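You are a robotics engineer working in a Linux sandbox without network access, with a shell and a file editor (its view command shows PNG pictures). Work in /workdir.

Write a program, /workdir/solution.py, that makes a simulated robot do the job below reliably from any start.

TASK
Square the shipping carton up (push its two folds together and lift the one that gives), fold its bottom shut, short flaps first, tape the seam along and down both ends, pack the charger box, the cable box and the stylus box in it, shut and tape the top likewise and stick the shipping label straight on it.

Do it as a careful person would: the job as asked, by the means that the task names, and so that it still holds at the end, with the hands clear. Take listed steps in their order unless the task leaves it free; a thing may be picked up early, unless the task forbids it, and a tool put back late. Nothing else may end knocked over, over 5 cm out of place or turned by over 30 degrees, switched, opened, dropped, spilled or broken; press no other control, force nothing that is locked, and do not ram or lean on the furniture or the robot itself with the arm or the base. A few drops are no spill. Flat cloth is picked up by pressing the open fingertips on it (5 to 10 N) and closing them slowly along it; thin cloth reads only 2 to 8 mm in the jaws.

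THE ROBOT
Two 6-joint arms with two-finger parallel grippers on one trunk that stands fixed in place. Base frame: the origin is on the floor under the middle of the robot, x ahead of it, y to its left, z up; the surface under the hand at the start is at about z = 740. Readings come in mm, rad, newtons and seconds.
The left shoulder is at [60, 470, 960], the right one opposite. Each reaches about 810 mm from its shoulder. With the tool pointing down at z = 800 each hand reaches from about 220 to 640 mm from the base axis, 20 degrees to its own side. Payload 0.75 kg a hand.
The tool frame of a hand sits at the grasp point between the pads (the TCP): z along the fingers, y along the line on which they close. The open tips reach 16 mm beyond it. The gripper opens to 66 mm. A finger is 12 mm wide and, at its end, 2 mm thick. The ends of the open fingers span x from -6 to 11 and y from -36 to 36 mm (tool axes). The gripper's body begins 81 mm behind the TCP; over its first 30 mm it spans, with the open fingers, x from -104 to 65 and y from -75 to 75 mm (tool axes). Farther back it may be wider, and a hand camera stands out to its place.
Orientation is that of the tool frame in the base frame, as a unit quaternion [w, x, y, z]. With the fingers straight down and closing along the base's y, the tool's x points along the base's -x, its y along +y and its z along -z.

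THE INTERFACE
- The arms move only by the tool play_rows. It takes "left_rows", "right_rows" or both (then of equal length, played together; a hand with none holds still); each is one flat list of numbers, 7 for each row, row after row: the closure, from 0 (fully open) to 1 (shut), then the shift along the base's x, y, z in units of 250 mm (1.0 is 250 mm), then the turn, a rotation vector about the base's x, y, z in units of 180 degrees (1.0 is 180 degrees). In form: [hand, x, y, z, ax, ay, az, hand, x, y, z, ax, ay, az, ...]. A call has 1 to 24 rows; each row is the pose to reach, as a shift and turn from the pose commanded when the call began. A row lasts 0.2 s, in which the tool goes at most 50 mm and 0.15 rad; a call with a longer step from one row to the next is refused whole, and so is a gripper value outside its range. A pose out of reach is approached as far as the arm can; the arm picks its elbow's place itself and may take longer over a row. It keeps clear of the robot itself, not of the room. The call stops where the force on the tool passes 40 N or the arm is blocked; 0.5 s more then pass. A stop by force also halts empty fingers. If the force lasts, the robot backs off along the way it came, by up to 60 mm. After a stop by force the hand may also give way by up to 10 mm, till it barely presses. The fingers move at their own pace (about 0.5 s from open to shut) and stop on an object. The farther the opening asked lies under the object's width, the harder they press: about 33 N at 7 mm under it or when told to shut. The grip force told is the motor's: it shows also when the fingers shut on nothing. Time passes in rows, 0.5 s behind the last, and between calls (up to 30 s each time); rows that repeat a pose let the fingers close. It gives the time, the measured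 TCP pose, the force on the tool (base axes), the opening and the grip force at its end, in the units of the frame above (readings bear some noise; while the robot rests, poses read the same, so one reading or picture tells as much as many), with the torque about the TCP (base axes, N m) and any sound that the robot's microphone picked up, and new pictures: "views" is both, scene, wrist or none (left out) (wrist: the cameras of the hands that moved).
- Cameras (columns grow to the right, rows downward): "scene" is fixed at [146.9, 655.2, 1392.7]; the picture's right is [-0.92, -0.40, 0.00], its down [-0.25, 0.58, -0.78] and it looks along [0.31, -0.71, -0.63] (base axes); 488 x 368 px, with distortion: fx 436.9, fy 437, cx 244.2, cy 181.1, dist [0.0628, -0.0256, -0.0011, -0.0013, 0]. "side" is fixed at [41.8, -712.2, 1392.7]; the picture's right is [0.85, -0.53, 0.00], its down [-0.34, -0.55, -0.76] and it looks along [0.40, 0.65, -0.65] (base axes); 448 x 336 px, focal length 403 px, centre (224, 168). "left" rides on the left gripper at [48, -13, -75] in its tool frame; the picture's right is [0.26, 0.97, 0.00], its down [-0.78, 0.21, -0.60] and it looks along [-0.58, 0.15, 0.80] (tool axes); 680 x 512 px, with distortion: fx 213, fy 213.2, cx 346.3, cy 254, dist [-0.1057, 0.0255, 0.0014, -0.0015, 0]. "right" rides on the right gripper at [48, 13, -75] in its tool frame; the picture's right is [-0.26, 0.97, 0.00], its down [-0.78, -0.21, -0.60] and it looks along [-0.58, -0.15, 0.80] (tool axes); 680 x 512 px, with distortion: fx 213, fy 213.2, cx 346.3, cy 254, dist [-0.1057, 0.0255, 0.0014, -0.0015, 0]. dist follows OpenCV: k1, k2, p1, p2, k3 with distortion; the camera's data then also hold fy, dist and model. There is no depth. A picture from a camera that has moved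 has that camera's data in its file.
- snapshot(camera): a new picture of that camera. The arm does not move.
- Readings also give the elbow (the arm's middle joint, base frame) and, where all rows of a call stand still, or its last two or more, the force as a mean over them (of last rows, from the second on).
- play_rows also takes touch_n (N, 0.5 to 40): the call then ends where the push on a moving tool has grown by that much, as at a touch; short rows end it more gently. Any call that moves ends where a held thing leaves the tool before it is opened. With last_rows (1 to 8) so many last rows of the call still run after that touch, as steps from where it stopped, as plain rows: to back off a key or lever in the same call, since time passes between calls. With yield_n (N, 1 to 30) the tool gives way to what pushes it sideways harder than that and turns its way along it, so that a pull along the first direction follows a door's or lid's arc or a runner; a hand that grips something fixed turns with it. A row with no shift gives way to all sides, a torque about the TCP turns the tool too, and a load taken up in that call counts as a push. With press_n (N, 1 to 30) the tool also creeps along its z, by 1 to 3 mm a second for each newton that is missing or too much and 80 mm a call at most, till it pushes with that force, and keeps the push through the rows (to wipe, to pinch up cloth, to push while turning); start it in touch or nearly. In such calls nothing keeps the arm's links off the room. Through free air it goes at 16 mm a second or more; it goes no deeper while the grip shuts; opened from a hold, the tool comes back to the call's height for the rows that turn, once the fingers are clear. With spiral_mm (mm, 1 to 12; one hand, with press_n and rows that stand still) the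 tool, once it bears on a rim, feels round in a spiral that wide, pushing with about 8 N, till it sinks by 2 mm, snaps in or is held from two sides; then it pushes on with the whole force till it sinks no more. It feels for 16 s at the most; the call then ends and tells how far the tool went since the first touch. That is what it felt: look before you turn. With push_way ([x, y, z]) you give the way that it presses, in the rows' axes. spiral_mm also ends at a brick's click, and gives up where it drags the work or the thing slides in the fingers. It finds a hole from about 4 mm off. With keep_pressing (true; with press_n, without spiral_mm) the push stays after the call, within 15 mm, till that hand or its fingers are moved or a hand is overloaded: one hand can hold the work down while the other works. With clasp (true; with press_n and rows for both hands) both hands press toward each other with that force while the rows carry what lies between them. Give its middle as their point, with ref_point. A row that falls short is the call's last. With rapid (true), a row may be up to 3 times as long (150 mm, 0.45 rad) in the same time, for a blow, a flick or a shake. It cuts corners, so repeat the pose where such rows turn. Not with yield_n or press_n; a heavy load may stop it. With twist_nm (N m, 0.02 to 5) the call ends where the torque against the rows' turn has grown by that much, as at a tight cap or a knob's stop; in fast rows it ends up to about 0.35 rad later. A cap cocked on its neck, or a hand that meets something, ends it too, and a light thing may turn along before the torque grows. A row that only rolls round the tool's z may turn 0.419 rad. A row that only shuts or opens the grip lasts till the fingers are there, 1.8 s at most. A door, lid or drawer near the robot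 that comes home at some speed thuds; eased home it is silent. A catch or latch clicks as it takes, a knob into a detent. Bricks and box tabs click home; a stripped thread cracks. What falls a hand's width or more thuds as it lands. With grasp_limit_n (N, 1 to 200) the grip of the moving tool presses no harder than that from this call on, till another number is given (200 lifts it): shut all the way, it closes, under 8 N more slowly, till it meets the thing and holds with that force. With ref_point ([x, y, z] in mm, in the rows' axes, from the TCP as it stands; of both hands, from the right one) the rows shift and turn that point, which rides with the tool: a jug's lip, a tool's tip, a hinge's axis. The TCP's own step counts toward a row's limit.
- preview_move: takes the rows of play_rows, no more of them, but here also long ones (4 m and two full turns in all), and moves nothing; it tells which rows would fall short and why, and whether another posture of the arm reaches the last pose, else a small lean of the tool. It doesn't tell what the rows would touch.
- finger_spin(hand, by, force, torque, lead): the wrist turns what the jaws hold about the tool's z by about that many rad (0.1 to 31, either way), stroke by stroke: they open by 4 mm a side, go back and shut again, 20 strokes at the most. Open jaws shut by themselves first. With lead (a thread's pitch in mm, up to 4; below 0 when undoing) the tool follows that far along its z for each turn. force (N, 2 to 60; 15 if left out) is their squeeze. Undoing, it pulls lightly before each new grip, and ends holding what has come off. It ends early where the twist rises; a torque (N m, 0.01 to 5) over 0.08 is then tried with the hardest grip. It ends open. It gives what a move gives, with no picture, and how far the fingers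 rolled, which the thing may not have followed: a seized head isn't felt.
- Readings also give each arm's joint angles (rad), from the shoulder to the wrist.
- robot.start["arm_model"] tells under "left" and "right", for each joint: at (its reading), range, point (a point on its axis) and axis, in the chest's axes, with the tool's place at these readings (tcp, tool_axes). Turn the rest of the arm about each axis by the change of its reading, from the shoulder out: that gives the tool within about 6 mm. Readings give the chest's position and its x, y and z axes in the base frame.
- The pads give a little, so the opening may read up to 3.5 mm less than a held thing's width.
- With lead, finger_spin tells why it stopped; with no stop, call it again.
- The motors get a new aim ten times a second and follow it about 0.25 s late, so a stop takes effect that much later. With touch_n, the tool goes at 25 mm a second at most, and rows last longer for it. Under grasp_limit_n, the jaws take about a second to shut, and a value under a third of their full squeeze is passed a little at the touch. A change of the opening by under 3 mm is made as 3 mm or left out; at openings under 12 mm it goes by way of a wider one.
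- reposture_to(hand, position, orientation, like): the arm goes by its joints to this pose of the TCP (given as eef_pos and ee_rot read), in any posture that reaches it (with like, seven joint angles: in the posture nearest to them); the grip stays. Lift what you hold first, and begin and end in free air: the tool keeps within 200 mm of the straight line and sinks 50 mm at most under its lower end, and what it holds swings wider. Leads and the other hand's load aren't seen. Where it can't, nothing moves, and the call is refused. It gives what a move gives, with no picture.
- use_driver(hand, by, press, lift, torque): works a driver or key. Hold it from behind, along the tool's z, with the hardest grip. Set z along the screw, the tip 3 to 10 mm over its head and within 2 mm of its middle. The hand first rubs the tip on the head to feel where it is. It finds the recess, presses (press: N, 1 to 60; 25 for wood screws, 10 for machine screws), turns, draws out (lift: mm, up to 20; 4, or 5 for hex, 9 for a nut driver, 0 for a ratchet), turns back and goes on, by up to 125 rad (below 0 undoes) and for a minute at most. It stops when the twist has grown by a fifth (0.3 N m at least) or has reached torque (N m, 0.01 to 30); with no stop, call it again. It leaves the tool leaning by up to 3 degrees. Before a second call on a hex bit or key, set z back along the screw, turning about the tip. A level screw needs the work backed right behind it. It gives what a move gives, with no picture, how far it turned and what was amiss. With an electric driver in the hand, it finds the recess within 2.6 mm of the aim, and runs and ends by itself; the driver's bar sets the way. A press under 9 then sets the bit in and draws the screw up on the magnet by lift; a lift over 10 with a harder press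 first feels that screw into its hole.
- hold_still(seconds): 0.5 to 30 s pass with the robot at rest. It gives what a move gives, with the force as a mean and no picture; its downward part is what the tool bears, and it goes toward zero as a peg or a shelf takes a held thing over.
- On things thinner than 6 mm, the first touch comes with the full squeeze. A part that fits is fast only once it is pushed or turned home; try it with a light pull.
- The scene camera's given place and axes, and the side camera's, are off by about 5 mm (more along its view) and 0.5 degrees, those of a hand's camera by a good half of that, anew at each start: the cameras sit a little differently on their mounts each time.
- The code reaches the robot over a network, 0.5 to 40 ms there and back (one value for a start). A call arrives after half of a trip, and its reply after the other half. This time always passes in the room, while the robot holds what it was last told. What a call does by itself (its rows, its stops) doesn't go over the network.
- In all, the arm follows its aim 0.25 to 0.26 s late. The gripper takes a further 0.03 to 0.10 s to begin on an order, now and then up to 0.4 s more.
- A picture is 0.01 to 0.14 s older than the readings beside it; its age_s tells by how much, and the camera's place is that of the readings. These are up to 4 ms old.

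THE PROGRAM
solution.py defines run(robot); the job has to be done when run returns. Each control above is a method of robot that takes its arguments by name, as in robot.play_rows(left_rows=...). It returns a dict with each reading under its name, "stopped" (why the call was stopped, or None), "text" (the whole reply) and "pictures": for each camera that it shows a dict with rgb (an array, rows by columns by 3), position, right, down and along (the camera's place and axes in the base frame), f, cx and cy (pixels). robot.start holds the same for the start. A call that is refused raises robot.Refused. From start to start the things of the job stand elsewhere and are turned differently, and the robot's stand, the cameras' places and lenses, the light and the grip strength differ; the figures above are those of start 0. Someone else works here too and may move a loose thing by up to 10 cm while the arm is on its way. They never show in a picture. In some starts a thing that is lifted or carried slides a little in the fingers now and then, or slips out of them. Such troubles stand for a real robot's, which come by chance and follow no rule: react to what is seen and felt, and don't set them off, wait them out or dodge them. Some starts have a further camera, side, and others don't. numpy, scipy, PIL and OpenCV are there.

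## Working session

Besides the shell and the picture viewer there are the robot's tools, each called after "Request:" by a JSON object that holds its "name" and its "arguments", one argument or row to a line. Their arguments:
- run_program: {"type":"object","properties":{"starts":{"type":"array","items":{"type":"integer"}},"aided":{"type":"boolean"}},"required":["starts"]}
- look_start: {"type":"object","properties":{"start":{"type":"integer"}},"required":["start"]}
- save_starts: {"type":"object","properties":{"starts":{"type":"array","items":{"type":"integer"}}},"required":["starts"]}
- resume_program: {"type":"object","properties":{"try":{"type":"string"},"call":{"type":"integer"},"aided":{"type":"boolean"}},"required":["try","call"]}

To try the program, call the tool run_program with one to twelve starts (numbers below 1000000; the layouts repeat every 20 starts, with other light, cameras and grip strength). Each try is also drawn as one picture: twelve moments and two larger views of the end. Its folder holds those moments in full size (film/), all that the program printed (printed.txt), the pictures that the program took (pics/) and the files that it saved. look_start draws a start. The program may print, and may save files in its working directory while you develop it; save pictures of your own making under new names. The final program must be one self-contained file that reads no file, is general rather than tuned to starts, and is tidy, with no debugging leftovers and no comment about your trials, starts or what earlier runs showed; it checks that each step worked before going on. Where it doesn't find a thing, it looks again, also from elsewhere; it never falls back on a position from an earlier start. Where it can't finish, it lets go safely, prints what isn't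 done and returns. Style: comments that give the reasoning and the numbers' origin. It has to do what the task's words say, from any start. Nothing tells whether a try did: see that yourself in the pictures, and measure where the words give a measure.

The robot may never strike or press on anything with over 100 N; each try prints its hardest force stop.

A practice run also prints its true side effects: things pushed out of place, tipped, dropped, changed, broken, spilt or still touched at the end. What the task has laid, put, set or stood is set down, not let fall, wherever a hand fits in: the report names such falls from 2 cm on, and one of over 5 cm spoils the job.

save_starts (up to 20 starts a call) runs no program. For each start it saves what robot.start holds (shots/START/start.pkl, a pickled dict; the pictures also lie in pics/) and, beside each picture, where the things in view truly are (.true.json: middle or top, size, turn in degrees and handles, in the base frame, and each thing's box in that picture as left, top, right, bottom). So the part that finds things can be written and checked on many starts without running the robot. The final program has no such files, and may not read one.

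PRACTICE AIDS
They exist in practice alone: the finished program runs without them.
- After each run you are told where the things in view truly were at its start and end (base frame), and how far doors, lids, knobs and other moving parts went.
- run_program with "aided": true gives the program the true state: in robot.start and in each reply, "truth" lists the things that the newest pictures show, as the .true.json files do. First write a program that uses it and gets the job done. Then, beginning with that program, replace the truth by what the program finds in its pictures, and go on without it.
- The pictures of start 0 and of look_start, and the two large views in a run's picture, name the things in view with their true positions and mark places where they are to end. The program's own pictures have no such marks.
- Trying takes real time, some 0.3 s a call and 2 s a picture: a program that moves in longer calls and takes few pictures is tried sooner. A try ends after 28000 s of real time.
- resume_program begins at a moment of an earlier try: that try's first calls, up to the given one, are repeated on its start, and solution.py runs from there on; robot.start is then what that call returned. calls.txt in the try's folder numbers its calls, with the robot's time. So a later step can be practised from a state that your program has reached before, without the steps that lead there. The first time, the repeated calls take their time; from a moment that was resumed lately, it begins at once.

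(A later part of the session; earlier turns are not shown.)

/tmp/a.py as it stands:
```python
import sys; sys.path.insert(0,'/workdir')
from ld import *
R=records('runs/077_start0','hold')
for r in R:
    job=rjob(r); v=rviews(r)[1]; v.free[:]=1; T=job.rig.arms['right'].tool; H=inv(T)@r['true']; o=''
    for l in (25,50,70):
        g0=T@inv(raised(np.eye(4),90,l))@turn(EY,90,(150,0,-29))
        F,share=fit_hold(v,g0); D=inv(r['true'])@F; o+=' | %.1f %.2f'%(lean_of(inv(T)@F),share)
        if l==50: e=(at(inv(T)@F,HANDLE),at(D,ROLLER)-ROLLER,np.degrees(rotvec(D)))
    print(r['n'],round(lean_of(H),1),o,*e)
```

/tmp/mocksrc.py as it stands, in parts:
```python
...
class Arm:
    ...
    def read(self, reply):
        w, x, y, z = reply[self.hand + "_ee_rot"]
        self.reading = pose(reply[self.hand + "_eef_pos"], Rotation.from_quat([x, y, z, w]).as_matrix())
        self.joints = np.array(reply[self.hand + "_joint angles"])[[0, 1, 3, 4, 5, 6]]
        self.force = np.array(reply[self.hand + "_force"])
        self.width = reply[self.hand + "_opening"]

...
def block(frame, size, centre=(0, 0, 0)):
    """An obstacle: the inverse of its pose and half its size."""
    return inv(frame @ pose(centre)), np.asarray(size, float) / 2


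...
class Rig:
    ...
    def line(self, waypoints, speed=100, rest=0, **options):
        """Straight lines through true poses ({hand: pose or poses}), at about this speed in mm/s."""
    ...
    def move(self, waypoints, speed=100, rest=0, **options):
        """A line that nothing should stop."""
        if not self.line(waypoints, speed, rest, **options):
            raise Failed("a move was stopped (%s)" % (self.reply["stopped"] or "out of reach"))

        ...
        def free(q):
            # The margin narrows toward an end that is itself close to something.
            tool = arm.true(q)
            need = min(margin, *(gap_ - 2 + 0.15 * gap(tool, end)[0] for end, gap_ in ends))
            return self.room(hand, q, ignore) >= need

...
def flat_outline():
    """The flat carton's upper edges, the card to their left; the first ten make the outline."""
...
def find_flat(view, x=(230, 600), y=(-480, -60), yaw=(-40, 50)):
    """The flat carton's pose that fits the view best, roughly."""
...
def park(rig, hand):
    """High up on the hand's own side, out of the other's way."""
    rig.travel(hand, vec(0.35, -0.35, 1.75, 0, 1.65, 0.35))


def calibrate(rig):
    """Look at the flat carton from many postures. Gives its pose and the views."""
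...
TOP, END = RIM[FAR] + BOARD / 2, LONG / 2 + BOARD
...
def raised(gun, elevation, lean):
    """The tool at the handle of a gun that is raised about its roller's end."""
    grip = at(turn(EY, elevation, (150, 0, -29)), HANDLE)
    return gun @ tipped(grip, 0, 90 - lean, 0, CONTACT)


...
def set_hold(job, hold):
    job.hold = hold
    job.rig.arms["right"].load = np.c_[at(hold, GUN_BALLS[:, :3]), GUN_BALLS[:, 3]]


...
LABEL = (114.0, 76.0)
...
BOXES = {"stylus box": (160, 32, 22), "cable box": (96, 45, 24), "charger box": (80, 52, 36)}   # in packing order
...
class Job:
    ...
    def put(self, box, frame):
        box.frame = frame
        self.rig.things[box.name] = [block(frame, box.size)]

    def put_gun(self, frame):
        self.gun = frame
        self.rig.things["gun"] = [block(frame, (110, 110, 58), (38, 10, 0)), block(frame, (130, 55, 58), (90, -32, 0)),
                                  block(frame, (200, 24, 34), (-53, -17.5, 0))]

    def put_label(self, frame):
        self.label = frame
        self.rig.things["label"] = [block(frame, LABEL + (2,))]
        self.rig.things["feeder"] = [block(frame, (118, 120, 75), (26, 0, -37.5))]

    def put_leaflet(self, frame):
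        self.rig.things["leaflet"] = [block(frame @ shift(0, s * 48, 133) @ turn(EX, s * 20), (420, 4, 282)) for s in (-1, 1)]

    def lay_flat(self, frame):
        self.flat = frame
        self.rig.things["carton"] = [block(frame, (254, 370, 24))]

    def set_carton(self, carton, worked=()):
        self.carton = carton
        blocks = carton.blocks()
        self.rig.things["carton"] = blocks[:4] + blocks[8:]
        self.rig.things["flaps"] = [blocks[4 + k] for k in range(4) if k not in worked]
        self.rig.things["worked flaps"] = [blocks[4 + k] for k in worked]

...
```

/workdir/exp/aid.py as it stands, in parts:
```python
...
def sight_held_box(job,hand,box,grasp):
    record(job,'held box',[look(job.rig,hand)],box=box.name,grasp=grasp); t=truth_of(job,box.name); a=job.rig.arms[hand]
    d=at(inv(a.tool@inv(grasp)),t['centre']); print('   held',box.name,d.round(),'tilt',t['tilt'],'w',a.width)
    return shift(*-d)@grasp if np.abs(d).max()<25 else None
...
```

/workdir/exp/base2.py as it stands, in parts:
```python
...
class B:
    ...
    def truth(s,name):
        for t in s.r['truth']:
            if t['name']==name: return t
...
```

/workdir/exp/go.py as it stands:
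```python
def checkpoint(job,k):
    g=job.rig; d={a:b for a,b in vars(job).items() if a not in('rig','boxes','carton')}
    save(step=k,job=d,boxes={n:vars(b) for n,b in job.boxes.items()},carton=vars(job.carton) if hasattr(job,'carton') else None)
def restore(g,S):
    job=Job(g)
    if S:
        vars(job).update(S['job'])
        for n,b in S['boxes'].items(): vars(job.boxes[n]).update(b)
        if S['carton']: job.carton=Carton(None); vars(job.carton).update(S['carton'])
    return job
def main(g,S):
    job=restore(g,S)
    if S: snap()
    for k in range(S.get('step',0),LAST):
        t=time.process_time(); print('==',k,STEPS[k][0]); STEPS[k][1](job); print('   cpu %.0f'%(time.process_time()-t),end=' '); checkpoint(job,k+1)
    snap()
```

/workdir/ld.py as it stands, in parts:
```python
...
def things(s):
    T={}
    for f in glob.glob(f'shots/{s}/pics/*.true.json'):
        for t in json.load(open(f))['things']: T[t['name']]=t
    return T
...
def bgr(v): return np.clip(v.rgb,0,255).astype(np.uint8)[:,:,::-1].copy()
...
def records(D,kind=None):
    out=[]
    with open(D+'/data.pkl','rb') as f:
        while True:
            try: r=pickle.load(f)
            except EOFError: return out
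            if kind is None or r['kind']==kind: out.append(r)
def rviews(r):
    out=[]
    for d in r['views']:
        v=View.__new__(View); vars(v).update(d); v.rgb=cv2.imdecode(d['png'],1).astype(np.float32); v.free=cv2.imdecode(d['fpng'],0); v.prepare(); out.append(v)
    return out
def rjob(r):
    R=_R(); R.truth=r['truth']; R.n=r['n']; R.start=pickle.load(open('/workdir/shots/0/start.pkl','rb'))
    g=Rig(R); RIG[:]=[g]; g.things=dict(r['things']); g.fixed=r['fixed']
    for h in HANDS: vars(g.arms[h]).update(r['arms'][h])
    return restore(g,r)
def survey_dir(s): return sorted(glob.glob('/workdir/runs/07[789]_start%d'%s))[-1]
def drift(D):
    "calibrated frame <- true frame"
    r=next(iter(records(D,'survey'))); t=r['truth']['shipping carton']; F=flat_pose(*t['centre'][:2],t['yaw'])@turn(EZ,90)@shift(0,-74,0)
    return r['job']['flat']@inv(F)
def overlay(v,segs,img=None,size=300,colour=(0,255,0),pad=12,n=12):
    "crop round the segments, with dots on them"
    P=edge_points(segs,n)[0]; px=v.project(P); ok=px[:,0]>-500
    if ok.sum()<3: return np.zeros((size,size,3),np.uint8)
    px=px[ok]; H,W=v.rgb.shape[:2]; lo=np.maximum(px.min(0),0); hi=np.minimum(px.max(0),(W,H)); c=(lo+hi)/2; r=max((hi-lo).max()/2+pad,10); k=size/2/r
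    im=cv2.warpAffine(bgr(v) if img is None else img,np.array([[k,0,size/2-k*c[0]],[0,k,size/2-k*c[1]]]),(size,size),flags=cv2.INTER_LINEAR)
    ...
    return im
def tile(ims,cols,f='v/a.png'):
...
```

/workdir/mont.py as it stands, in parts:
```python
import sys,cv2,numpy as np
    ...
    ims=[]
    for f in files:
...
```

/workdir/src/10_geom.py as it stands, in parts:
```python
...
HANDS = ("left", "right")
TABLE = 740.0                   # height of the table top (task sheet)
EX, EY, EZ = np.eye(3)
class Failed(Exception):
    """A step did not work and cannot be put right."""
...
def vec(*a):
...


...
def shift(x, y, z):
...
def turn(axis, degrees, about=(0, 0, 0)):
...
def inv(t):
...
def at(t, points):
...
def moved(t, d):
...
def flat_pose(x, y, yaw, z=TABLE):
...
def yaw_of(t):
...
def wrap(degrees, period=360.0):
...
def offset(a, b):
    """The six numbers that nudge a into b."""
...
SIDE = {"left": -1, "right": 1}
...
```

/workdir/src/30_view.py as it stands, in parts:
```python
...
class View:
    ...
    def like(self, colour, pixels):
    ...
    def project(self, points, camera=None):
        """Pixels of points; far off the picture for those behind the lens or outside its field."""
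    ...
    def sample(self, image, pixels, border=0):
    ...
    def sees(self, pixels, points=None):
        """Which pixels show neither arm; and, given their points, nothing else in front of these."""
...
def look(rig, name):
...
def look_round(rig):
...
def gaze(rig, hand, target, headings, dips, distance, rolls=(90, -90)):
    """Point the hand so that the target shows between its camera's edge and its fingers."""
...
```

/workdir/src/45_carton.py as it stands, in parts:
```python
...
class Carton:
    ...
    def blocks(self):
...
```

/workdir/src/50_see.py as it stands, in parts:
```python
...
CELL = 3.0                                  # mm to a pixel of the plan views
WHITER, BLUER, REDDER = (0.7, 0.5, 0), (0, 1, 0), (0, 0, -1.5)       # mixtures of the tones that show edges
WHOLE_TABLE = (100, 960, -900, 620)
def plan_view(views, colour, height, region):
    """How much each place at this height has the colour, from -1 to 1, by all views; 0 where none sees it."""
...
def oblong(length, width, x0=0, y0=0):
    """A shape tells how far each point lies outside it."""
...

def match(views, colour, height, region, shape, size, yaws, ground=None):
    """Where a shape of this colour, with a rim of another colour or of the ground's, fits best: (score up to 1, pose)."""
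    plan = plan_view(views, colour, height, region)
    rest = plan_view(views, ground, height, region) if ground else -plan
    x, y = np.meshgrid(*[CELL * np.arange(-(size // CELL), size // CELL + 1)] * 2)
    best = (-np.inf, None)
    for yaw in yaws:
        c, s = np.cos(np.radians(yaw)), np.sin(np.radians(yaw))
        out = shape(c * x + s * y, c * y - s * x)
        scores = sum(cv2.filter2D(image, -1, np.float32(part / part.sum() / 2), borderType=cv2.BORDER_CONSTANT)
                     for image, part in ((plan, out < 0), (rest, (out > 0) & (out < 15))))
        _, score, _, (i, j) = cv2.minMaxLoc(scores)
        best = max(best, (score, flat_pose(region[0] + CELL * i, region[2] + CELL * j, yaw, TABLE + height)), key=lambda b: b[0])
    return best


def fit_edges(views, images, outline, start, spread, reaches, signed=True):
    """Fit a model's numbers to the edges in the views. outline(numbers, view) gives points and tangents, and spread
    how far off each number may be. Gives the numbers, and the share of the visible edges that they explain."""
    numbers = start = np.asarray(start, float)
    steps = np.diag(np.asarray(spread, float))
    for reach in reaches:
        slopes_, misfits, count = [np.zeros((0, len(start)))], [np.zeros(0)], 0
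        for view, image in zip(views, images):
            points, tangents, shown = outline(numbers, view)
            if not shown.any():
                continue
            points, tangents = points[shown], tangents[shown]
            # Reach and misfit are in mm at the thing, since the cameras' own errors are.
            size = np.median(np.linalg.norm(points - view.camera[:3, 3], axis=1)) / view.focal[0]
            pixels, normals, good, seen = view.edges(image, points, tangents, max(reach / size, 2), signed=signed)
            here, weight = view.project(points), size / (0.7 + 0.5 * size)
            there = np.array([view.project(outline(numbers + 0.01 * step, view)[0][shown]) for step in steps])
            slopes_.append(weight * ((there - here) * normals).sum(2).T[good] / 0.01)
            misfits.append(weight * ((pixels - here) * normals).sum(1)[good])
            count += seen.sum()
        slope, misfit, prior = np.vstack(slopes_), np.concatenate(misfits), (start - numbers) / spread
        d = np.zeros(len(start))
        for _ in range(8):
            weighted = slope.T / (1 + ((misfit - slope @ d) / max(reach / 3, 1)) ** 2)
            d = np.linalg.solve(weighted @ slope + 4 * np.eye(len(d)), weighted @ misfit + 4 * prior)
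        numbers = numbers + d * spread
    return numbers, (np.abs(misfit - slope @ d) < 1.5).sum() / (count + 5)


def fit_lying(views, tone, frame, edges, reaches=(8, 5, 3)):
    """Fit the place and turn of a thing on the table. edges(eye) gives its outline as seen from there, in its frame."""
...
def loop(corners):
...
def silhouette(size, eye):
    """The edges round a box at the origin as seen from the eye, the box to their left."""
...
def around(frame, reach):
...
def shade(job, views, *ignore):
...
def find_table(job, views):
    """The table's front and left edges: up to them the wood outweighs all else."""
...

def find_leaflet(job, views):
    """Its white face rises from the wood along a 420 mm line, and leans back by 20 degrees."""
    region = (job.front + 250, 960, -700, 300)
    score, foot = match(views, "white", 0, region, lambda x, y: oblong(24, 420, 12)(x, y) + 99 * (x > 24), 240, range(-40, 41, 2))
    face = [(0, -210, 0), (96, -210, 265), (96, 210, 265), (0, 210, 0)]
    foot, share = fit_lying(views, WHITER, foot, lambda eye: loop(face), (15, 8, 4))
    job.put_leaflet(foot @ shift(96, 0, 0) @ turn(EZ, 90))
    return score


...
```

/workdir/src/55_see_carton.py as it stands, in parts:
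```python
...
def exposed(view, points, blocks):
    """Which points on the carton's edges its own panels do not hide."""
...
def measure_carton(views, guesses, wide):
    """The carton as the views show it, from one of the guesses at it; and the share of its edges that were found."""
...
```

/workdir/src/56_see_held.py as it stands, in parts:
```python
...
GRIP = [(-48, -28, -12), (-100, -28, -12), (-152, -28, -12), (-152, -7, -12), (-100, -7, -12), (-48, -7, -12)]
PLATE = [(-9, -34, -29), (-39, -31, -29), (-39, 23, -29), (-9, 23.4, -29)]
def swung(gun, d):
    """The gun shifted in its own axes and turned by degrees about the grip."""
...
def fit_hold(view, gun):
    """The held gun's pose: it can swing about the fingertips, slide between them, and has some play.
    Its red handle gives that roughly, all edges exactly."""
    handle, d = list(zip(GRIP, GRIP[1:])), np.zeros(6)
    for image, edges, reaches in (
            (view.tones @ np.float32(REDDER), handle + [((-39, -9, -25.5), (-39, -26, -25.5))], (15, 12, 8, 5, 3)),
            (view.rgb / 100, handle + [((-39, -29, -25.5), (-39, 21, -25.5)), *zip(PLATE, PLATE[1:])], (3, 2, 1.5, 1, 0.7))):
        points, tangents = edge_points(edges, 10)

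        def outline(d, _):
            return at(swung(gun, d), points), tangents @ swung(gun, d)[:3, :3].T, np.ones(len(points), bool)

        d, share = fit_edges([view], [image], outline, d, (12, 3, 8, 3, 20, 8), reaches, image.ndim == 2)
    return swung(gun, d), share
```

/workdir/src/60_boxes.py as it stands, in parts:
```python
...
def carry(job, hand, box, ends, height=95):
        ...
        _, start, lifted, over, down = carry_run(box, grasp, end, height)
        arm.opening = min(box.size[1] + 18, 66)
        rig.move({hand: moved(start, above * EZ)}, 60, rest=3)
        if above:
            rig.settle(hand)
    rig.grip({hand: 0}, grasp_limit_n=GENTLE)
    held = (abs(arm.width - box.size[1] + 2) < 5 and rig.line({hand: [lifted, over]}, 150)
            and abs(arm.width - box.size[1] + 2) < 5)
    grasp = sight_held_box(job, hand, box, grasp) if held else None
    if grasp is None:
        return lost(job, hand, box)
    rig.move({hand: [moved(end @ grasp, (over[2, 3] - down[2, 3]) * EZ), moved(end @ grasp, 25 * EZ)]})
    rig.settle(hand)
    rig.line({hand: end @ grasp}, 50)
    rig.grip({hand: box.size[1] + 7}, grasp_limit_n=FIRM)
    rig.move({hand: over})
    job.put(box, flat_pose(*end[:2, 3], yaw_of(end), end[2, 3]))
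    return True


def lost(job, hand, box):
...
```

```bash
cd /workdir && python3 - <<'E'
s=open('src/50_see.py').read()
s=s.replace("def fit_edges(views, images, outline, start, spread, reaches, signed=True):","def fit_edges(views, images, outline, start, spread, reaches, signed=True, noise=0.7):")
s=s.replace("size / (0.7 + 0.5 * size)","size / (noise + 0.5 * size)")
open('src/50_see.py','w').write(s)
s=open('src/56_see_held.py').read()
s=s.replace("reaches, image.ndim == 2)","reaches, image.ndim == 2, 0.5 * (image.ndim == 2))")
open('src/56_see_held.py','w').write(s)
E
cat >> /tmp/a.py <<'E'
ims=[]
r=R[6]; job=rjob(r); v=rviews(r)[1]; v.free[:]=1; T=job.rig.arms['right'].tool
for l in (25,50):
    F,share=fit_hold(v,T@inv(raised(np.eye(4),90,l))@turn(EY,90,(150,0,-29)))
    ims.append(overlay(v,at(F,np.array(list(zip(GRIP, GRIP[1:]))+[((-39, -29, -25.5), (-39, 21, -25.5)), *zip(PLATE, PLATE[1:])],float)),size=900,n=10))
tile(ims,2)
E
python3 /tmp/a.py
```

```text
276 42.7  | 42.9 0.67 | 42.8 0.68 | 42.8 0.67 [ 8.6  0.4 13.1] [ 1.6 -3.6  3.4] [-0.2  0.1 -0.2]
290 42.9  | 42.5 0.65 | 42.5 0.65 | 44.5 0.63 [ 8.9  0.4 13. ] [-1.  -3.7  5.8] [-0.5 -0.4 -0.1]
295 42.7  | 42.5 0.67 | 44.3 0.63 | 47.7 0.53 [ 8.1  0.9 11.7] [-2.6 -3.3 -2.2] [-0.3  1.6 -0.1]
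301 43.3  | 42.8 0.65 | 42.8 0.63 | 51.6 0.42 [ 8.6  0.7 12.6] [-0.8 -4.6  5.6] [-0.  -0.5 -0.3]
309 43.8  | 45.2 0.64 | 45.3 0.66 | 45.2 0.67 [ 8.4  0.5 12.2] [-5.1  0.6 -2.4] [-0.2  1.4  0.4]
314 43.3  | 43.4 0.67 | 45.3 0.62 | 49.8 0.57 [ 8.   1.2 11.5] [-5.6 -0.5 -3.9] [-0.4  2.  -0.1]
332 43.1  | 42.7 0.66 | 42.7 0.65 | 51.4 0.63 [ 8.8 -0.  12.7] [ 1.  -3.8  5.5] [-0.2 -0.4 -0.1]
337 42.9  | 44.6 0.67 | 46.2 0.54 | 45.9 0.59 [ 8.   0.9 10.7] [-1.   0.2 -8.9] [-0.3  3.2  0.8]
355 45.6  | 45.0 0.67 | 45.0 0.67 | 66.4 0.47 [ 9.6  0.3 13.3] [-1.2 -4.9  6.8] [-0.5 -0.6 -0.5]
363 46.1  | 46.4 0.66 | 46.4 0.66 | 47.9 0.69 [13.4  0.1 17.3] [-5.2 -1.7  2.5] [ 0.   0.3 -0.2]
368 45.9  | 46.4 0.70 | 48.0 0.70 | 48.1 0.72 [12.9  0.6 16.3] [-5.5 -0.5 -4.4] [0.1 2.1 0.1]
373 46.0  | 47.6 0.73 | 47.6 0.72 | 47.7 0.73 [13.1  0.5 16.5] [-5.6 -0.7 -2.7] [-0.1  1.7 -0.1]
378 45.8  | 47.6 0.73 | 47.7 0.74 | 48.6 0.67 [13.   0.4 16.4] [-5.6  0.1 -3.4] [-0.   1.9  0.1]
```

```bash
cd /workdir && cat > /tmp/b.py <<'E'
import sys; sys.path.insert(0,'/workdir')
from ld import *
R=records('runs/077_start0','hold'); ims=[]
for r in (R[6],R[4],R[11]):
    job=rjob(r); v=rviews(r)[1]; v.free[:]=1; T=job.rig.arms['right'].tool
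    F,share=fit_hold(v,T@inv(raised(np.eye(4),90,50))@turn(EY,90,(150,0,-29)))
    ims.append(overlay(v,at(F,np.array([((-39, -29, -25.5), (-39, 21, -25.5)), *zip(PLATE, PLATE[1:])],float)),size=600,n=10))
tile(ims,3)
E
python3 /tmp/b.py
```

```text
(no output)
```

View /workdir/v/a.png

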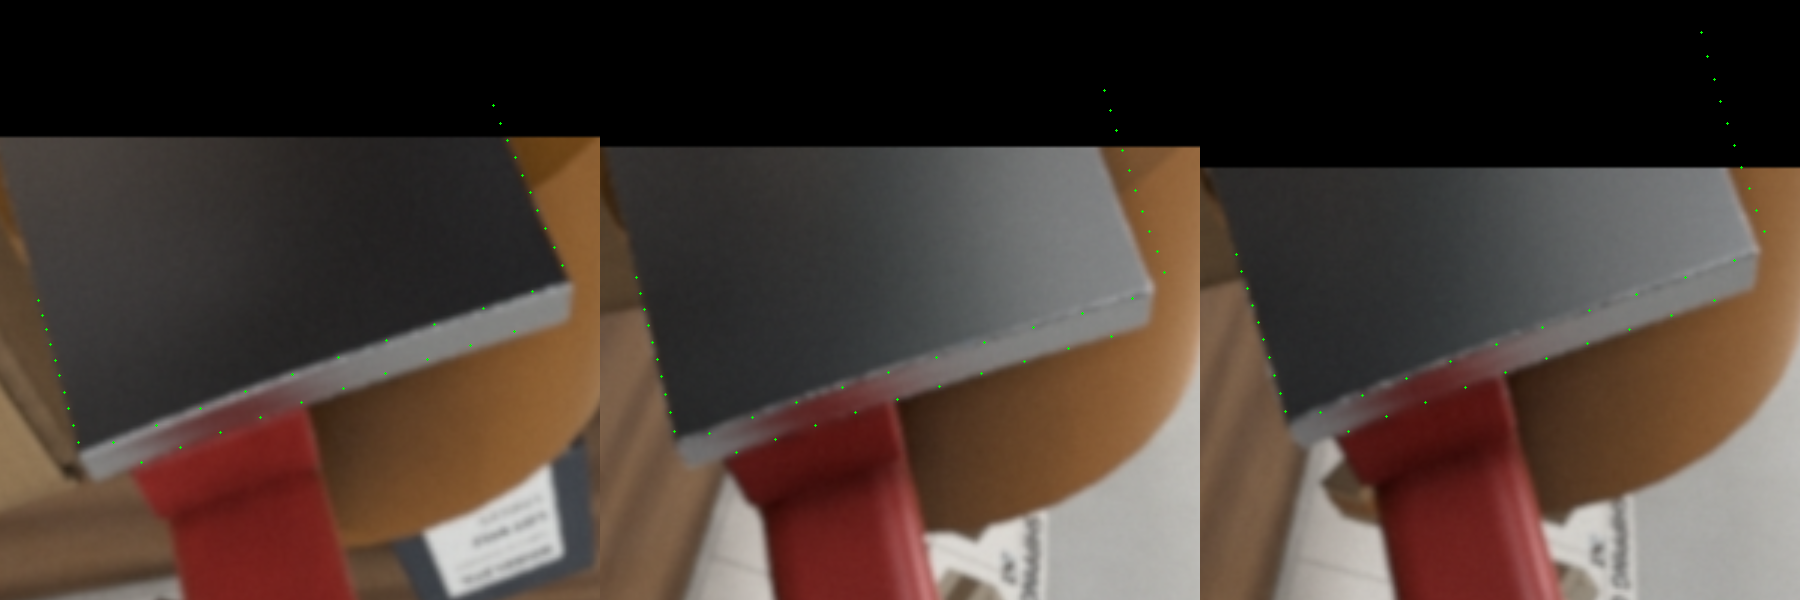

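```bash
cd /workdir && python3 - <<'E'
s=open('src/50_see.py').read()
s=s.replace("slopes_, misfits, count = [np.zeros((0, len(start)))], [np.zeros(0)], 0","slopes_, misfits, scales, count = [np.zeros((0, len(start)))], [np.zeros(0)], [np.zeros(0)], 0")
s=s.replace("            count += seen.sum()\n","            scales.append(np.full(good.sum(), max(0.4 * reach * weight / size, 1)))\n            count += seen.sum()\n")
s=s.replace("/ max(reach / 3, 1)) ** 2)","/ np.concatenate(scales)) ** 2)")
open('src/50_see.py','w').write(s)
E
sed -i 's/-25.5/-25/g; s/(3, 2, 1.5, 1, 0.7)/(4, 4, 3, 2, 1, 0.7)/' src/56_see_held.py; python3 /tmp/a.py; sed -n 1,20p exp/t_survey.py
```

```text
276 42.7  | 42.6 0.78 | 42.6 0.78 | 42.6 0.78 [ 8.8  0.4 12.6] [ 1.3 -4.   3.7] [ 0.1 -0.2 -0.3]
290 42.9  | 42.5 0.75 | 42.5 0.75 | 42.6 0.75 [ 9.1  0.3 13. ] [-0.9 -4.   5.4] [-0.  -0.3 -0.1]
295 42.7  | 42.5 0.75 | 42.5 0.75 | 42.5 0.75 [ 8.5  0.5 12.7] [-1.9 -5.9  5. ] [ 0.1 -0.2 -0.6]
301 43.3  | 42.8 0.73 | 42.8 0.73 | 44.5 0.71 [ 8.7  0.7 12.6] [-0.8 -4.7  5.5] [ 0.1 -0.5 -0.3]
309 43.8  | 43.1 0.70 | 43.1 0.70 | 43.1 0.67 [ 9.3  0.2 13.3] [-3.9 -1.6  6.3] [-0.5 -0.8 -0.2]
314 43.3  | 43.2 0.70 | 43.2 0.70 | 48.0 0.62 [ 8.8  0.7 12.6] [-4.5 -3.2  4. ] [-0.  -0.1 -0.7]
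332 43.1  | 42.7 0.75 | 42.7 0.75 | 42.7 0.75 [ 9.  -0.2 12.6] [ 1.  -4.   4.8] [ 0.4 -0.4 -0.1]
337 42.9  | 42.6 0.73 | 42.6 0.73 | 43.4 0.68 [ 8.6  0.1 12.7] [ 0.5 -5.4  4.9] [ 0.5 -0.3 -0.5]
355 45.6  | 45.0 0.76 | 45.0 0.76 | 64.5 0.41 [ 9.8  0.1 13.2] [-1.1 -5.3  6.1] [ 0.1 -0.6 -0.5]
363 46.1  | 46.7 0.72 | 46.6 0.73 | 46.7 0.73 [14.   0.2 17. ] [-4.9 -1.2  1.2] [-0.   0.5 -0.1]
368 45.9  | 46.3 0.67 | 46.6 0.66 | 50.2 0.64 [13.6  0.2 17. ] [-4.6 -2.3  0.9] [ 0.6  0.6 -0.3]
373 46.0  | 46.5 0.65 | 46.3 0.65 | 46.3 0.65 [13.8  0.1 17. ] [-4.9 -2.6  1.9] [ 0.5  0.3 -0.5]
378 45.8  | 47.2 0.74 | 47.3 0.75 | 47.3 0.73 [13.5  0.3 16.5] [-5.2 -0.4 -2.8] [0.5 1.6 0. ]
import sys,time; sys.path.insert(0,'/workdir')
from ld import *
for s in map(int,sys.argv[1:]):
    t0=time.time(); D=survey_dir(s); r=records(D)[0]; V=rviews(r); T=r['truth']; K=drift(D); job=rjob(r)
    P=lambda n: K@flat_pose(*T[n]['centre'][:2],T[n]['yaw'],T[n]['centre'][2])
    def err(F,G,per=180): d=inv(G)@F; return '%4.1f %4.1f %4.1f'%(d[0,3],d[1,3],wrap(yaw_of(d),per))
    sc=lambda x: '('+' '.join('%.2f'%a for a in np.atleast_1d(x))+')'
    shade(job,V); find_table(job,V); o='%2d front %.0f left %.0f'%(s,job.front,job.left_edge)
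    x=find_leaflet(job,V); F=inv(job.rig.things['leaflet'][0][0])@inv(shift(0,-48,133)@turn(EX,-20))
    o+=' | leaf '+(err(F,P('leaflet')) if 'leaflet' in T else str(F[:2,3].round()))+sc(x)
    shade(job,V); x=find_label(job,V,(job.front,800,-300,job.left_edge)); o+=' | label '+err(job.label,P('shipping label')@turn(EZ,90),360)+sc(x)
    shade(job,V); x=find_gun(job,V,(job.front,800,-900,-300)); o+=' | gun '+err(job.gun,P('red tape gun')@shift(0,2,0),360)+sc(x)
    for b in job.boxes.values():
        F,*x=spot_box(b,V,(job.front,800,-400,job.left_edge-15)); o+=' | '+b.name[:3]+' '+err(F,P(b.name))+sc(x)
    print(o,'%.0fs'%(time.time()-t0),flush=True)
```

```bash
cd /workdir
python3 - <<'E'
s=open('src/50_see.py').read()
a=s.index('def match('); b=s.index('def fit_edges')
s=s[:a]+'''def match(views, colour, height, region, shape, size, yaws, ground=None):
    """The poses at which a shape of this colour, with a rim of another colour or of the ground's, fits best."""
    plan = plan_view(views, colour, height, region)
    rest = plan_view(views, ground, height, region) if ground else -plan
    x, y = np.meshgrid(*[CELL * np.arange(-(size // CELL), size // CELL + 1)] * 2)
    scores = []
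    for yaw in np.radians(yaws):
        out = shape(np.cos(yaw) * x + np.sin(yaw) * y, np.cos(yaw) * y - np.sin(yaw) * x)
        scores.append(sum(cv2.filter2D(image, -1, np.float32(part / part.sum() / 2), borderType=cv2.BORDER_CONSTANT)
                          for image, part in ((plan, out < 0), (rest, (out > 0) & (out < 15)))))
    best, which = np.max(scores, 0), np.argmax(scores, 0)
    peaks = np.argwhere((best == ndimage.maximum_filter(best, 25)) & (best > max(best.max() - 0.25, 0.1)))
    return [flat_pose(region[0] + CELL * i, region[2] + CELL * j, yaws[which[j, i]], TABLE + height)
            for j, i in sorted(peaks, key=lambda p: -best[tuple(p)])[:3]]


def surest(fits):
    """Of (thing, share) pairs the one with the greatest share."""
    return max(fits, key=lambda fit: fit[1], default=(None, 0))


'''+s[b:]
a=s.index('def find_leaflet')
s=s[:a]+'''def spot_leaflet(job, views):
    """Its white face rises from the wood along a 420 mm line, and leans back by 20 degrees."""
    face = [(0, -210, 0), (96, -210, 265), (96, 210, 265), (0, 210, 0)]
    feet = match(views, "white", 0, (job.front + 250, 960, -700, 300),
                 lambda x, y: oblong(24, 420, 12)(x, y) + 99 * (x > 24), 240, range(-40, 41, 2))
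    for foot in feet[:1]:
        job.put_leaflet(fit_lying(views, WHITER, foot, lambda eye: loop(face), (15, 8, 4))[0] @ shift(96, 0, 0) @ turn(EZ, 90))
    return bool(feet)


def label_edges(eye):
    return loop([(u * LABEL[0] / 2, v * LABEL[1] / 2, 0) for u, v in ((1, 1), (-1, 1), (-1, -1), (1, -1))])


def spot_label(job, views, region):
    """A white oblong on the feeder, which is 75 mm high, dark, and lies under all of it but one end."""
    shade(job, views, "label", "feeder")
    label, share = surest(fit_lying(views, WHITER, frame, label_edges)
                          for frame in match(views, "white", 75, region, oblong(*LABEL), 90, range(-90, 90, 4)))
    print('   label share %.2f' % share)
    if share < 0.35:
        return False
    dark = plan_view(views, "black", 75, around(label, 120))
    ends = [at(label, [(s * 70, y, 0) for y in range(-45, 46, 10)])[:, :2] - label[:2, 3] for s in (1, -1)]
    ahead, back = (dark[tuple(((end + 120) / CELL).astype(int).T[::-1])].mean() for end in ends)
    job.put_label(label @ turn(EZ, 180 * (back > ahead)))
    return True


def spot_gun(job, views, region):
    """The lying gun, by its red parts: the handle and the hub."""
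    middle = vec(-90.5, -17.5, 0)
    hub = loop([(38 + 37 * np.cos(a), 10 + 37 * np.sin(a), 26) for a in np.radians(range(0, 360, 20))])

    def shape(x, y):
        return np.minimum(oblong(125, 23, *middle[:2])(x, y), np.hypot(x - 38, y - 10) - 37)

    def edges(eye):
        return [edge + middle for edge in silhouette((125, 21, 28), eye - middle)] + hub

    shade(job, views, "gun")
    gun, share = surest(fit_lying(views, REDDER, moved(frame, -19 * EZ), edges)
                        for frame in match(views, "red", 48, region, shape, 170, range(0, 360, 4)))
    print('   gun share %.2f' % share)
    if share > 0.35:
        job.put_gun(gun)
    return share > 0.35


BOX_COLOURS = {"stylus box": "black", "cable box": "blue", "charger box": "white"}


def spot_box(job, views, region, box, sizes):
    """The box on the table in this region, lying in one of the ways that the sizes tell."""
    def fits(size):
        for frame in match(views, BOX_COLOURS[box.name], size[2], region, oblong(*size[:2]), size[0] / 2 + 24,
                           range(0, 180, 4), "brown"):
            frame, share = fit_lying(views, BLUER, moved(frame, -size[2] / 2 * EZ), lambda eye: silhouette(size, eye))
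            yield (frame, size), share

    shade(job, views, box.name)
    found, share = surest(fit for size in sizes for fit in fits(size))
    print('   %s share %.2f' % (box.name, share))
    if share < 0.25:
        return False
    frame, box.size = found
    job.put(box, frame if box.frame is None or frame[:3, 0] @ box.frame[:3, 0] > 0 else frame @ turn(EZ, 180))
    return True
'''
s=s.replace("WHITER, BLUER, REDDER = (0.7, 0.5, 0), (0, 1, 0), (0, 0, -1.5)       # mixtures of the tones that show edges","# Mixtures of the tones that show the things' edges.\nWHITER, BLUER, REDDER, CARD = (0.7, 0.5, 0), (0, 1, 0), (0, 0, -1.5), (1, 0.5, 1.67)")
open('src/50_see.py','w').write(s)
E
cat > src/58_sight.py <<'E'


# ------------------------------------------------------------------- looking

def survey_views(rig, attempt=0):
    """Views of the whole table; each further attempt takes them from other places."""
    views = []
    for hand, spots in (("right", ((330, -270, 80), (620, -250, 55), (420, -590, 80))),
                        ("left", ((300, 40, 88), (520, 40, 65), (380, 300, 85)))):
        park(rig, HANDS[hand == "left"])
        for x, y, dip in spots:
            target = vec(x + (0, 40, -40)[attempt], y + (0, 90, -90)[attempt], TABLE)
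            gaze(rig, hand, target, (0, 20 * SIDE[hand]), (dip,), 340 if dip > 60 else 420, (0, 180))
            views.append(look(rig, hand))
    park(rig, "left")
    return views + [look(rig, name) for name in rig.fixed]


def seek(job, name, spot, views=None):
    """Look over the table, again and again, till spot finds its thing in the views."""
    if not (views and spot(views)) and not any(spot(survey_views(job.rig, attempt)) for attempt in range(3)):
        raise Failed("the %s is not found" % name)


def table_top(job):
    return job.front, job.front + 600, -900, job.left_edge - 15


def survey(job):
    rig = job.rig
    # Till the things are found, the arms keep above the low ones and away from the leaflet at the back.
    rig.things["unknown"] = [block(shift(400, 0, TABLE), (1000, 2000, 180)), block(shift(780, -200, TABLE), (500, 1200, 540))]
    flat, views = calibrate(rig)
    job.lay_flat(flat)
    views += survey_views(rig)
    shade(job, views)
    find_table(job, views)
    seek(job, "leaflet", lambda v: spot_leaflet(job, v), views)
    seek(job, "label", lambda v: spot_label(job, v, table_top(job)), views)
    seek(job, "tape gun", lambda v: spot_gun(job, v, table_top(job)), views)
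    for box in job.boxes.values():
        seek(job, box.name, lambda v: spot_box(job, v, table_top(job), box, [box.size]), views)
    del rig.things["unknown"]


def sight_box(job, hand, box):
    """Is the box still under this hand? If so, its place is known more exactly."""
    return spot_box(job, [look(job.rig, hand)], around(box.frame, 110), box, [box.size])


def find_box(job, box):
    """A box that has fallen may lie on any face."""
    length, width, height = BOXES[box.name]
    sizes = [(length, width, height), (length, height, width)] + [(width, height, length)] * (length < 100)
    seek(job, box.name, lambda views: spot_box(job, views, table_top(job), box, sizes))


def sight_flat(job):
    rig = job.rig
    park(rig, "left")
    for reach, dip in ((130, 80), (250, 70), (250, 88)):
        gaze(rig, "right", job.flat[:3, 3], (0, 20), (dip,), 330, (0, 180))
        views = look_round(rig)
        shade(job, views, "carton")
        region = around(job.flat, reach)
        flat = find_flat(views[1], region[:2], region[2:], yaw_of(job.flat) + vec(-45, 46))
        flat, share = fit_lying(views, CARD, flat, lambda eye: flat_outline()[:10], (10, 6, 3))
        print('   flat share %.2f' % share)
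        if share > 0.5:
            return job.lay_flat(flat)
    raise Failed("the flat carton is not found")


def carton_views(job, hands, distance=350):
    """Views from all cameras; these hands first turn theirs to the carton."""
    middle = at(job.carton.frame, (0, 0, 25))
    for hand in hands:
        gaze(job.rig, hand, middle, np.array((65, 80)) * SIDE[hand], (45,), distance)
    views = look_round(job.rig)
    shade(job, views, "carton", "flaps", "worked flaps")
    return views


def sight_carton(job, hands=HANDS):
    for distance in (350, 400):
        views = carton_views(job, hands, distance)
        for wide in (False, True):
            carton, share = measure_carton(views, [job.carton], wide)
            print('   carton share %.2f' % share)
            if share > 0.45:
                job.set_carton(carton)
                return views
    raise Failed("the carton is not found")


def sight_gun(job):
    if not spot_gun(job, [look(job.rig, "right")], around(job.gun, 200)):
        seek(job, "tape gun", lambda views: spot_gun(job, views, table_top(job)))


def sight_hold(job):
    view, tool = look(job.rig, "right"), job.rig.arms["right"].tool
    view.free[:] = 1
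    gun, share = surest(fit_hold(view, swung(tool @ job.hold, vec(0, 0, 0, 0, lean, 0))) for lean in (0, -20))
    print('   hold share %.2f' % share)
    if share < 0.4:
        raise Failed("the tape gun is not in the hand")
    set_hold(job, inv(tool) @ gun)


def sight_label(job, move=True):
    if move:
        gaze(job.rig, "left", job.label[:3, 3], (-20, -50), (65,), 170, (0, 180, 90, -90))
    if not spot_label(job, [look(job.rig, "left")], around(job.label, 170)):
        seek(job, "label", lambda views: spot_label(job, views, table_top(job)))


def sight_held_label(job):
    look_round(job.rig)
E
python3 - <<'E'
s=open('src/60_boxes.py').read()
s=s.replace('''    grasp = sight_held_box(job, hand, box, grasp) if held else None
    if grasp is None:
        return lost(job, hand, box)
    rig.move({hand: [moved(end @ grasp, (over[2, 3] - down[2, 3]) * EZ), moved(end @ grasp, 25 * EZ)]})
''','''    if not held:
        return lost(job, hand, box)
    rig.move({hand: moved(down, 25 * EZ)})
''').replace("rig.line({hand: end @ grasp}, 50)","rig.line({hand: down}, 50)")
open('src/60_boxes.py','w').write(s)
E
sed -i 's/^for f in sorted.*$/for f in sorted(glob.glob("\/workdir\/src\/*.py")): exec(compile(open(f).read(),f,"exec"))/' ld.py
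cat > exp/t_survey.py <<'E'
import sys,time; sys.path.insert(0,'/workdir')
from ld import *
import io,contextlib
for s in map(int,sys.argv[1:]):
  out=io.StringIO()
  with contextlib.redirect_stdout(out):
    t0=time.time(); D=survey_dir(s); r=records(D)[0]; V=rviews(r); T=r['truth']; K=drift(D); job=rjob(r)
    P=lambda n: K@flat_pose(*T[n]['centre'][:2],T[n]['yaw'],T[n]['centre'][2])
    def err(F,G,per=180): d=inv(G)@F; return '%4.1f %4.1f %4.1f'%(d[0,3],d[1,3],wrap(yaw_of(d),per))
    sc=lambda x: '(%s)'%(out.getvalue().split()[-1] if x else 'FAIL')
    shade(job,V); find_table(job,V); o='%2d %.0f %.0f'%(s,job.front,job.left_edge)
    x=spot_leaflet(job,V); F=inv(job.rig.things['leaflet'][0][0])@inv(shift(0,-48,133)@turn(EX,-20))
    o+=' | leaf '+(err(F,P('leaflet')) if 'leaflet' in T else str(F[:2,3].round()))
    x=spot_label(job,V,table_top(job)); o+=' | label '+err(job.label,P('shipping label')@turn(EZ,90),360)+sc(x)
    x=spot_gun(job,V,table_top(job)); o+=' | gun '+err(job.gun,P('red tape gun')@shift(0,2,0),360)+sc(x)
    for b in job.boxes.values():
        l,w,h=b.size; x=spot_box(job,V,table_top(job),b,[(l,w,h),(l,h,w)]+[(w,h,l)]*(l<100)); o+=' | '+b.name[:3]+' '+err(b.frame,P(b.name))+sc(x)+('' if b.size==(l,w,h) else str(b.size))
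  print(o,'%.0fs'%(time.time()-t0),flush=True)
E
export OMP_NUM_THREADS=1 OPENBLAS_NUM_THREADS=1; python3 exp/t_survey.py 0 1 2 3 4 5 6 7 8 9 > /tmp/s1.txt 2>&1 & python3 exp/t_survey.py 10 11 12 14 15 16 17 18 19 > /tmp/s2.txt 2>&1; wait; cat /tmp/s1.txt /tmp/s2.txt
```

```text
 0 249 444 | leaf  3.9  1.2  0.8 | label -1.7  1.2 -0.5(0.65) | gun  1.3  0.2  0.1(0.72) | sty -1.3 -0.2 -0.2(0.39) | cab -2.1  0.3 -0.9(0.78) | cha  1.1  1.2  0.7(0.77) 18s
 1 189 348 | leaf -3.5  3.1  0.2 | label -3.1  0.9  0.4(0.78) | gun  2.3  0.6  0.9(0.62) | sty -2.0 -0.4  0.1(0.50)(160, 22, 32) | cab -2.2  1.9  0.9(0.71) | cha -0.7 -1.1 -0.1(0.84) 19s
 2 198 396 | leaf -0.4  1.7 -0.1 | label  0.8  0.4  0.0(0.73) | gun -2.4 -0.0  0.1(0.74) | sty -0.2  2.6  0.8(0.47) | cab  0.8 -1.5 -1.1(0.73) | cha -0.2 -0.5  0.3(0.81) 17s
 3 288 390 | leaf  0.1  0.6 -0.2 | label -1.3 -0.9 -1.7(0.76) | gun -2.8  0.2  1.2(0.76) | sty -2.4  0.5  0.6(0.42)(160, 22, 32) | cab  1.0 -1.7 -0.5(0.80) | cha -0.6  0.8 -0.3(0.87) 16s
 4 198 396 | leaf -0.9  1.5  0.3 | label -0.0  0.1  0.1(0.78) | gun -1.4 -0.5 -0.1(0.83) | sty -1.8  0.5  0.4(0.50)(160, 22, 32) | cab -0.2 -0.2 -1.5(0.81) | cha -0.2 -0.7  0.5(0.81) 16s
 5 243 387 | leaf -1.7  1.4  0.2 | label -2.6  1.1 -0.1(0.55) | gun  0.8 -0.6  0.6(0.63) | sty  0.5 -0.5  0.6(0.43)(160, 22, 32) | cab -1.7  0.5 -0.5(0.59) | cha  0.6  0.2  0.8(0.57) 16s
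 6 291 300 | leaf  0.4  2.9 -0.2 | label  1.7 -0.5 -0.3(0.76) | gun -0.1 -1.0  1.5(0.62) | sty -1.4 -0.6  1.5(0.43) | cab  2.9 -0.8  1.5(0.50) | cha -0.5  0.0  0.1(0.72) 15s
 7 198 300 | leaf  0.1  2.6  0.3 | label  0.0  0.3  0.7(0.55) | gun -1.3  0.5  0.4(0.63) | sty  1.0  0.4  0.3(0.47) | cab -0.9  0.6 -0.6(0.73) | cha -0.5 -0.3  0.0(0.70) 15s
 8 186 393 | leaf -2.5  0.8  0.3 | label -1.6  2.1 -0.0(0.72) | gun  0.6 -0.8  1.0(0.72) | sty -2.4  2.0 -0.3(0.41) | cab -2.4 -1.6 -0.1(0.71) | cha -1.0 -1.3  0.8(0.70) 16s
 9 177 342 | leaf  1.2  1.0  0.2 | label  1.5 -1.1  0.1(0.69) | gun -4.2  0.8 -0.2(0.74) | sty -2.5 -4.4 -0.6(0.40) | cab -1.3  1.0 -0.8(0.78) | cha -0.5  1.4 -0.4(0.80) 14s
10 249 348 | leaf -3.5  2.3  1.1 | label -5.5 -0.5  1.1(0.54) | gun  1.4  1.7  0.9(0.53) | sty  4.1  1.0  1.0(0.37) | cab -2.1  0.7 -0.1(0.66) | cha -0.1  3.9  0.8(0.74) 16s
11 174 396 | leaf -3.6  0.3  0.1 | label -1.9  1.1  0.1(0.87) | gun  3.0  0.3  1.9(0.69) | sty  1.0 -0.1  0.0(0.54) | cab  3.8 -0.5  0.2(0.82) | cha  0.8  0.4  0.5(0.85) 19s
12 243 339 | leaf -2.7  2.1  0.4 | label -0.8  0.6  0.5(0.68) | gun  1.8  0.0  0.5(0.82) | sty -0.6 -0.6 -0.2(0.51) | cab  1.1  0.7 -1.8(0.77) | cha -0.4 -0.9  1.1(0.84) 16s
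14 192 495 | leaf -1.9 -0.4  0.3 | label -0.6 -0.1 -0.0(0.76) | gun -0.6 -0.8  1.1(0.71) | sty -0.7 -0.8  0.6(0.46)(160, 22, 32) | cab -0.1 -0.7 -1.5(0.68) | cha -0.1  0.2 -0.7(0.70) 17s
15 177 345 | leaf -2.1  0.8  0.4 | label -1.5 -0.6  0.1(0.79) | gun -0.2 -1.5  0.3(0.75) | sty  0.0 -2.2  1.9(0.54) | cab  0.1 -1.2 -0.3(0.67) | cha -1.6 -0.6 -0.1(0.81) 15s
16 294 300 | leaf [ 810. -350.] | label -1.9  0.6  0.2(0.80) | gun  0.4  0.6  0.9(0.78) | sty  1.5  0.5  0.5(0.45) | cab  1.0 -2.2  0.9(0.82) | cha -1.5 -0.4 -0.3(0.88) 15s
17 294 291 | leaf [ 826. -353.] | label -0.9 -0.3 -0.1(0.82) | gun -1.7 -0.5  0.7(0.76) | sty -2.1 -1.4  0.1(0.45) | cab -0.2  4.5  0.8(0.57) | cha  0.1  0.6 -0.0(0.82) 15s
18 291 396 | leaf -1.6 -0.8  0.3 | label -2.0  0.3  0.1(0.89) | gun -1.2 -0.1  0.7(0.73) | sty -1.7 -0.7 -0.2(0.54) | cab  1.0  0.3 -1.0(0.83) | cha -1.1 -0.7  0.8(0.84) 16s
19 189 393 | leaf -2.5  3.2  0.0 | label -0.8  0.2  0.5(0.56) | gun -1.8  0.9  0.2(0.65) | sty -2.2 -2.2  0.5(0.54) | cab -2.7  2.6 -0.1(0.67) | cha  0.9 -1.5  0.1(0.81) 16s
```

```bash
cd /workdir && cat > /tmp/a.py <<'E'
import sys; sys.path.insert(0,'/workdir')
from ld import *
import ld
D='runs/077_start0'; K=drift(D)
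def err(F,G,per=180): d=inv(G)@F; return '%4.1f %4.1f %4.1f'%(d[0,3],d[1,3],wrap(yaw_of(d),per))
for r in records(D):
    if r['kind'] not in('box','flat','gun','carton'): continue
    job=rjob(r); V=rviews(r); T=r['truth']; P=lambda n: K@flat_pose(*T[n]['centre'][:2],T[n]['yaw'],T[n]['centre'][2]); t=time.time()
    it=iter(V); ld.look=lambda *a: next(it); ld.look_round=lambda *a: V; ld.gaze=ld.park=lambda *a,**k: None
    if r['kind']=='box':
        b=job.boxes[r['box']]; print(r['n'],sight_box(job,'x',b),err(b.frame,P(b.name)))
    if r['kind']=='flat': sight_flat(job); print(r['n'],err(job.flat,P('shipping carton')@turn(EZ,90)@shift(0,-74,0)))
    if r['kind']=='gun': sight_gun(job); print(r['n'],err(job.gun,P('red tape gun')@shift(0,2,0),360))
    if r['kind']=='carton':
        g=job.carton.flaps[0].copy(); sight_carton(job); c=job.carton; tr=r['true']; print(r['n'],offset(K@tr['frame'],c.frame)[[0,1,2,5]]*(1,1,1,57),'skew %.0f %.0f'%(c.skew,tr['skew']),'guess',g.round(),c.flaps[0].round(),tr['flaps'][0],'%.0fs'%(time.time()-t))
E
python3 /tmp/a.py | paste - - | cut -c1-200
```

```text
   stylus box share 0.91	79 True -1.3  1.1  0.0
   stylus box share 0.88	82 True -1.6  1.0  0.4
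   cable box share 0.91	94 True -1.7  0.9  0.1
   cable box share 0.91	97 True -1.5  1.1 -0.0
   flat share 0.85	112 -0.1  0.7 -0.0
   carton share 0.79	161 [-1.1  0.9 -0.1  0.1] skew -9 -9 guess [0. 0. 0. 0.] [-0.  1. -1.  2.] [ 0.   0.   0.1 -0. ] 1s
   carton share 0.68	179 [-2.8 -0.1  0.2 -0.4] skew -16 -16 guess [ 0.  0.  0. -0.] [-1. -1.  4.  4.] [-1.   0.   0.1 -0. ] 1s
   carton share 0.74	196 [-1.5  0.5 -0.   0.4] skew -2 -1 guess [-1.  0.  0. -0.] [1. 1. 2. 3.] [-0.7  0.   0.1 -0. ] 1s
   carton share 0.83	213 [-1.1  0.8 -0.1  0.7] skew -2 -2 guess [-1. 52.  0. 52.] [ 1. 53.  0. 56.] [-0.7 51.9 -0.2 55. ] 1s
   carton share 0.80	229 [-1.3  1.4 -0.   0.6] skew -3 -2 guess [-1. 90. -0. 55.] [ 1. 88.  0. 56.] [-0.7 89.5 -0.2 54.7] 1s
   carton share 0.84	244 [-1.5  1.4 -0.   0.4] skew -3 -3 guess [-1. 90. -0. 90.] [ 2. 88.  2. 93.] [-0.7 89.4 -0.2 93.7] 1s
   carton share 0.78	259 [-1.3  1.1  0.   0.6] skew -1 -1 guess [50. 89. 50. 94.] [52. 88. 51. 91.] [51.4 89.4 51.5 91.2] 0s
   gun share 0.79	263 -1.7 -0.7 -0.0
   carton share 0.81	281 [-1.4 -0.3  0.   0.2] skew -1 -1 guess [51. 89. 52. 91.] [51. 88. 51. 92.] [51.4 89.4 51.5 91.2] 0s
   carton share 0.74	325 [-2.  -0.2  0.1  0.3] skew -1 -1 guess [90. 89. 90. 91.] [87. 89. 88. 90.] [90.4 91.8 90.4 91.5] 0s
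   carton share 0.72	349 [-0.9  1.5  0.1  0.2] skew -0 -1 guess [90. 92. 90. 92.] [89. 92. 88. 93.] [90.4 91.8 90.4 91.4] 0s
   carton share 0.61	398 [-1.4  1.5 -0.2  0.4] skew -1 -1 guess [90. 92. 90. 91.] [ 86.  52. -11.  89.] [90.3 91.7 90.4 91.3] 1s
   carton share 0.65	406 [-1.1  1.4 -0.1  0.4] skew -1 -1 guess [90. 92. 90. 91.] [87. 92. 90. 90.] [90.3 91.7 90.4 91.3] 0s
```

```bash
cd /workdir && cat > /tmp/a.py <<'E'
import sys; sys.path.insert(0,'/workdir')
from ld import *
D='runs/077_start0'; K=drift(D); ims=[]
for r in records(D,'carton'):
    if r['n'] not in (325,398,406): continue
    job=rjob(r); V=rviews(r); F=K@r['true']['frame']; c=Carton(F); c.flaps[0]=90; shade(job,V,"carton", "flaps", "worked flaps")
    x,s=np.meshgrid(np.arange(-80,80,1.),np.arange(-END-100,END+100,1.),indexing='ij')
    P=at(F,np.dstack([x,np.clip(s,-END-2,END+2),TOP+1-np.maximum(np.abs(s)-END,0)]))
    for v in V:
        px=v.project(P); ok=v.sees(px,P)&exposed(v,P.reshape(-1,3),c.blocks()).reshape(x.shape)
        im=v.sample(bgr(v),px)*ok[...,None]; o=np.uint8(v.like('orange',px)*255*ok)
        ims.append(np.vstack([im,np.dstack([o]*3)])); print(r['n'],v.name,np.median(v.sample(v.tones,px)[70:90,150:200].reshape(-1,3),0),np.median(v.sample(v.tones,px)[20:40,150:200].reshape(-1,3),0))
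tile(ims,4)
E
python3 /tmp/a.py
```

```text
325 left [ 0.  -0.7  0.2] [ 0.3 -0.   0.1]
325 right [0. 0. 0.] [0. 0. 0.]
325 scene [ 0.1 -0.7  0.2] [ 0.   0.4 -0. ]
325 side [ 0.1 -0.6  0.1] [0.4 0.  0. ]
398 left [ 0.  -0.6  0.2] [ 0.3 -0.   0.1]
398 right [ 0.1 -0.6  0.2] [ 0.4 -0.   0.1]
398 scene [ 0.1 -0.5  0.1] [0.4 0.  0. ]
398 side [ 0.2 -0.6  0.1] [0.4 0.  0. ]
406 left [ 0.4 -0.  -0. ] [0.4 0.1 0. ]
406 right [ 0.2 -0.5  0.1] [ 0.4 -0.   0.1]
406 scene [ 0.1 -0.5  0.1] [0.4 0.  0. ]
406 side [ 0.2 -0.6  0.2] [0.4 0.  0. ]
```

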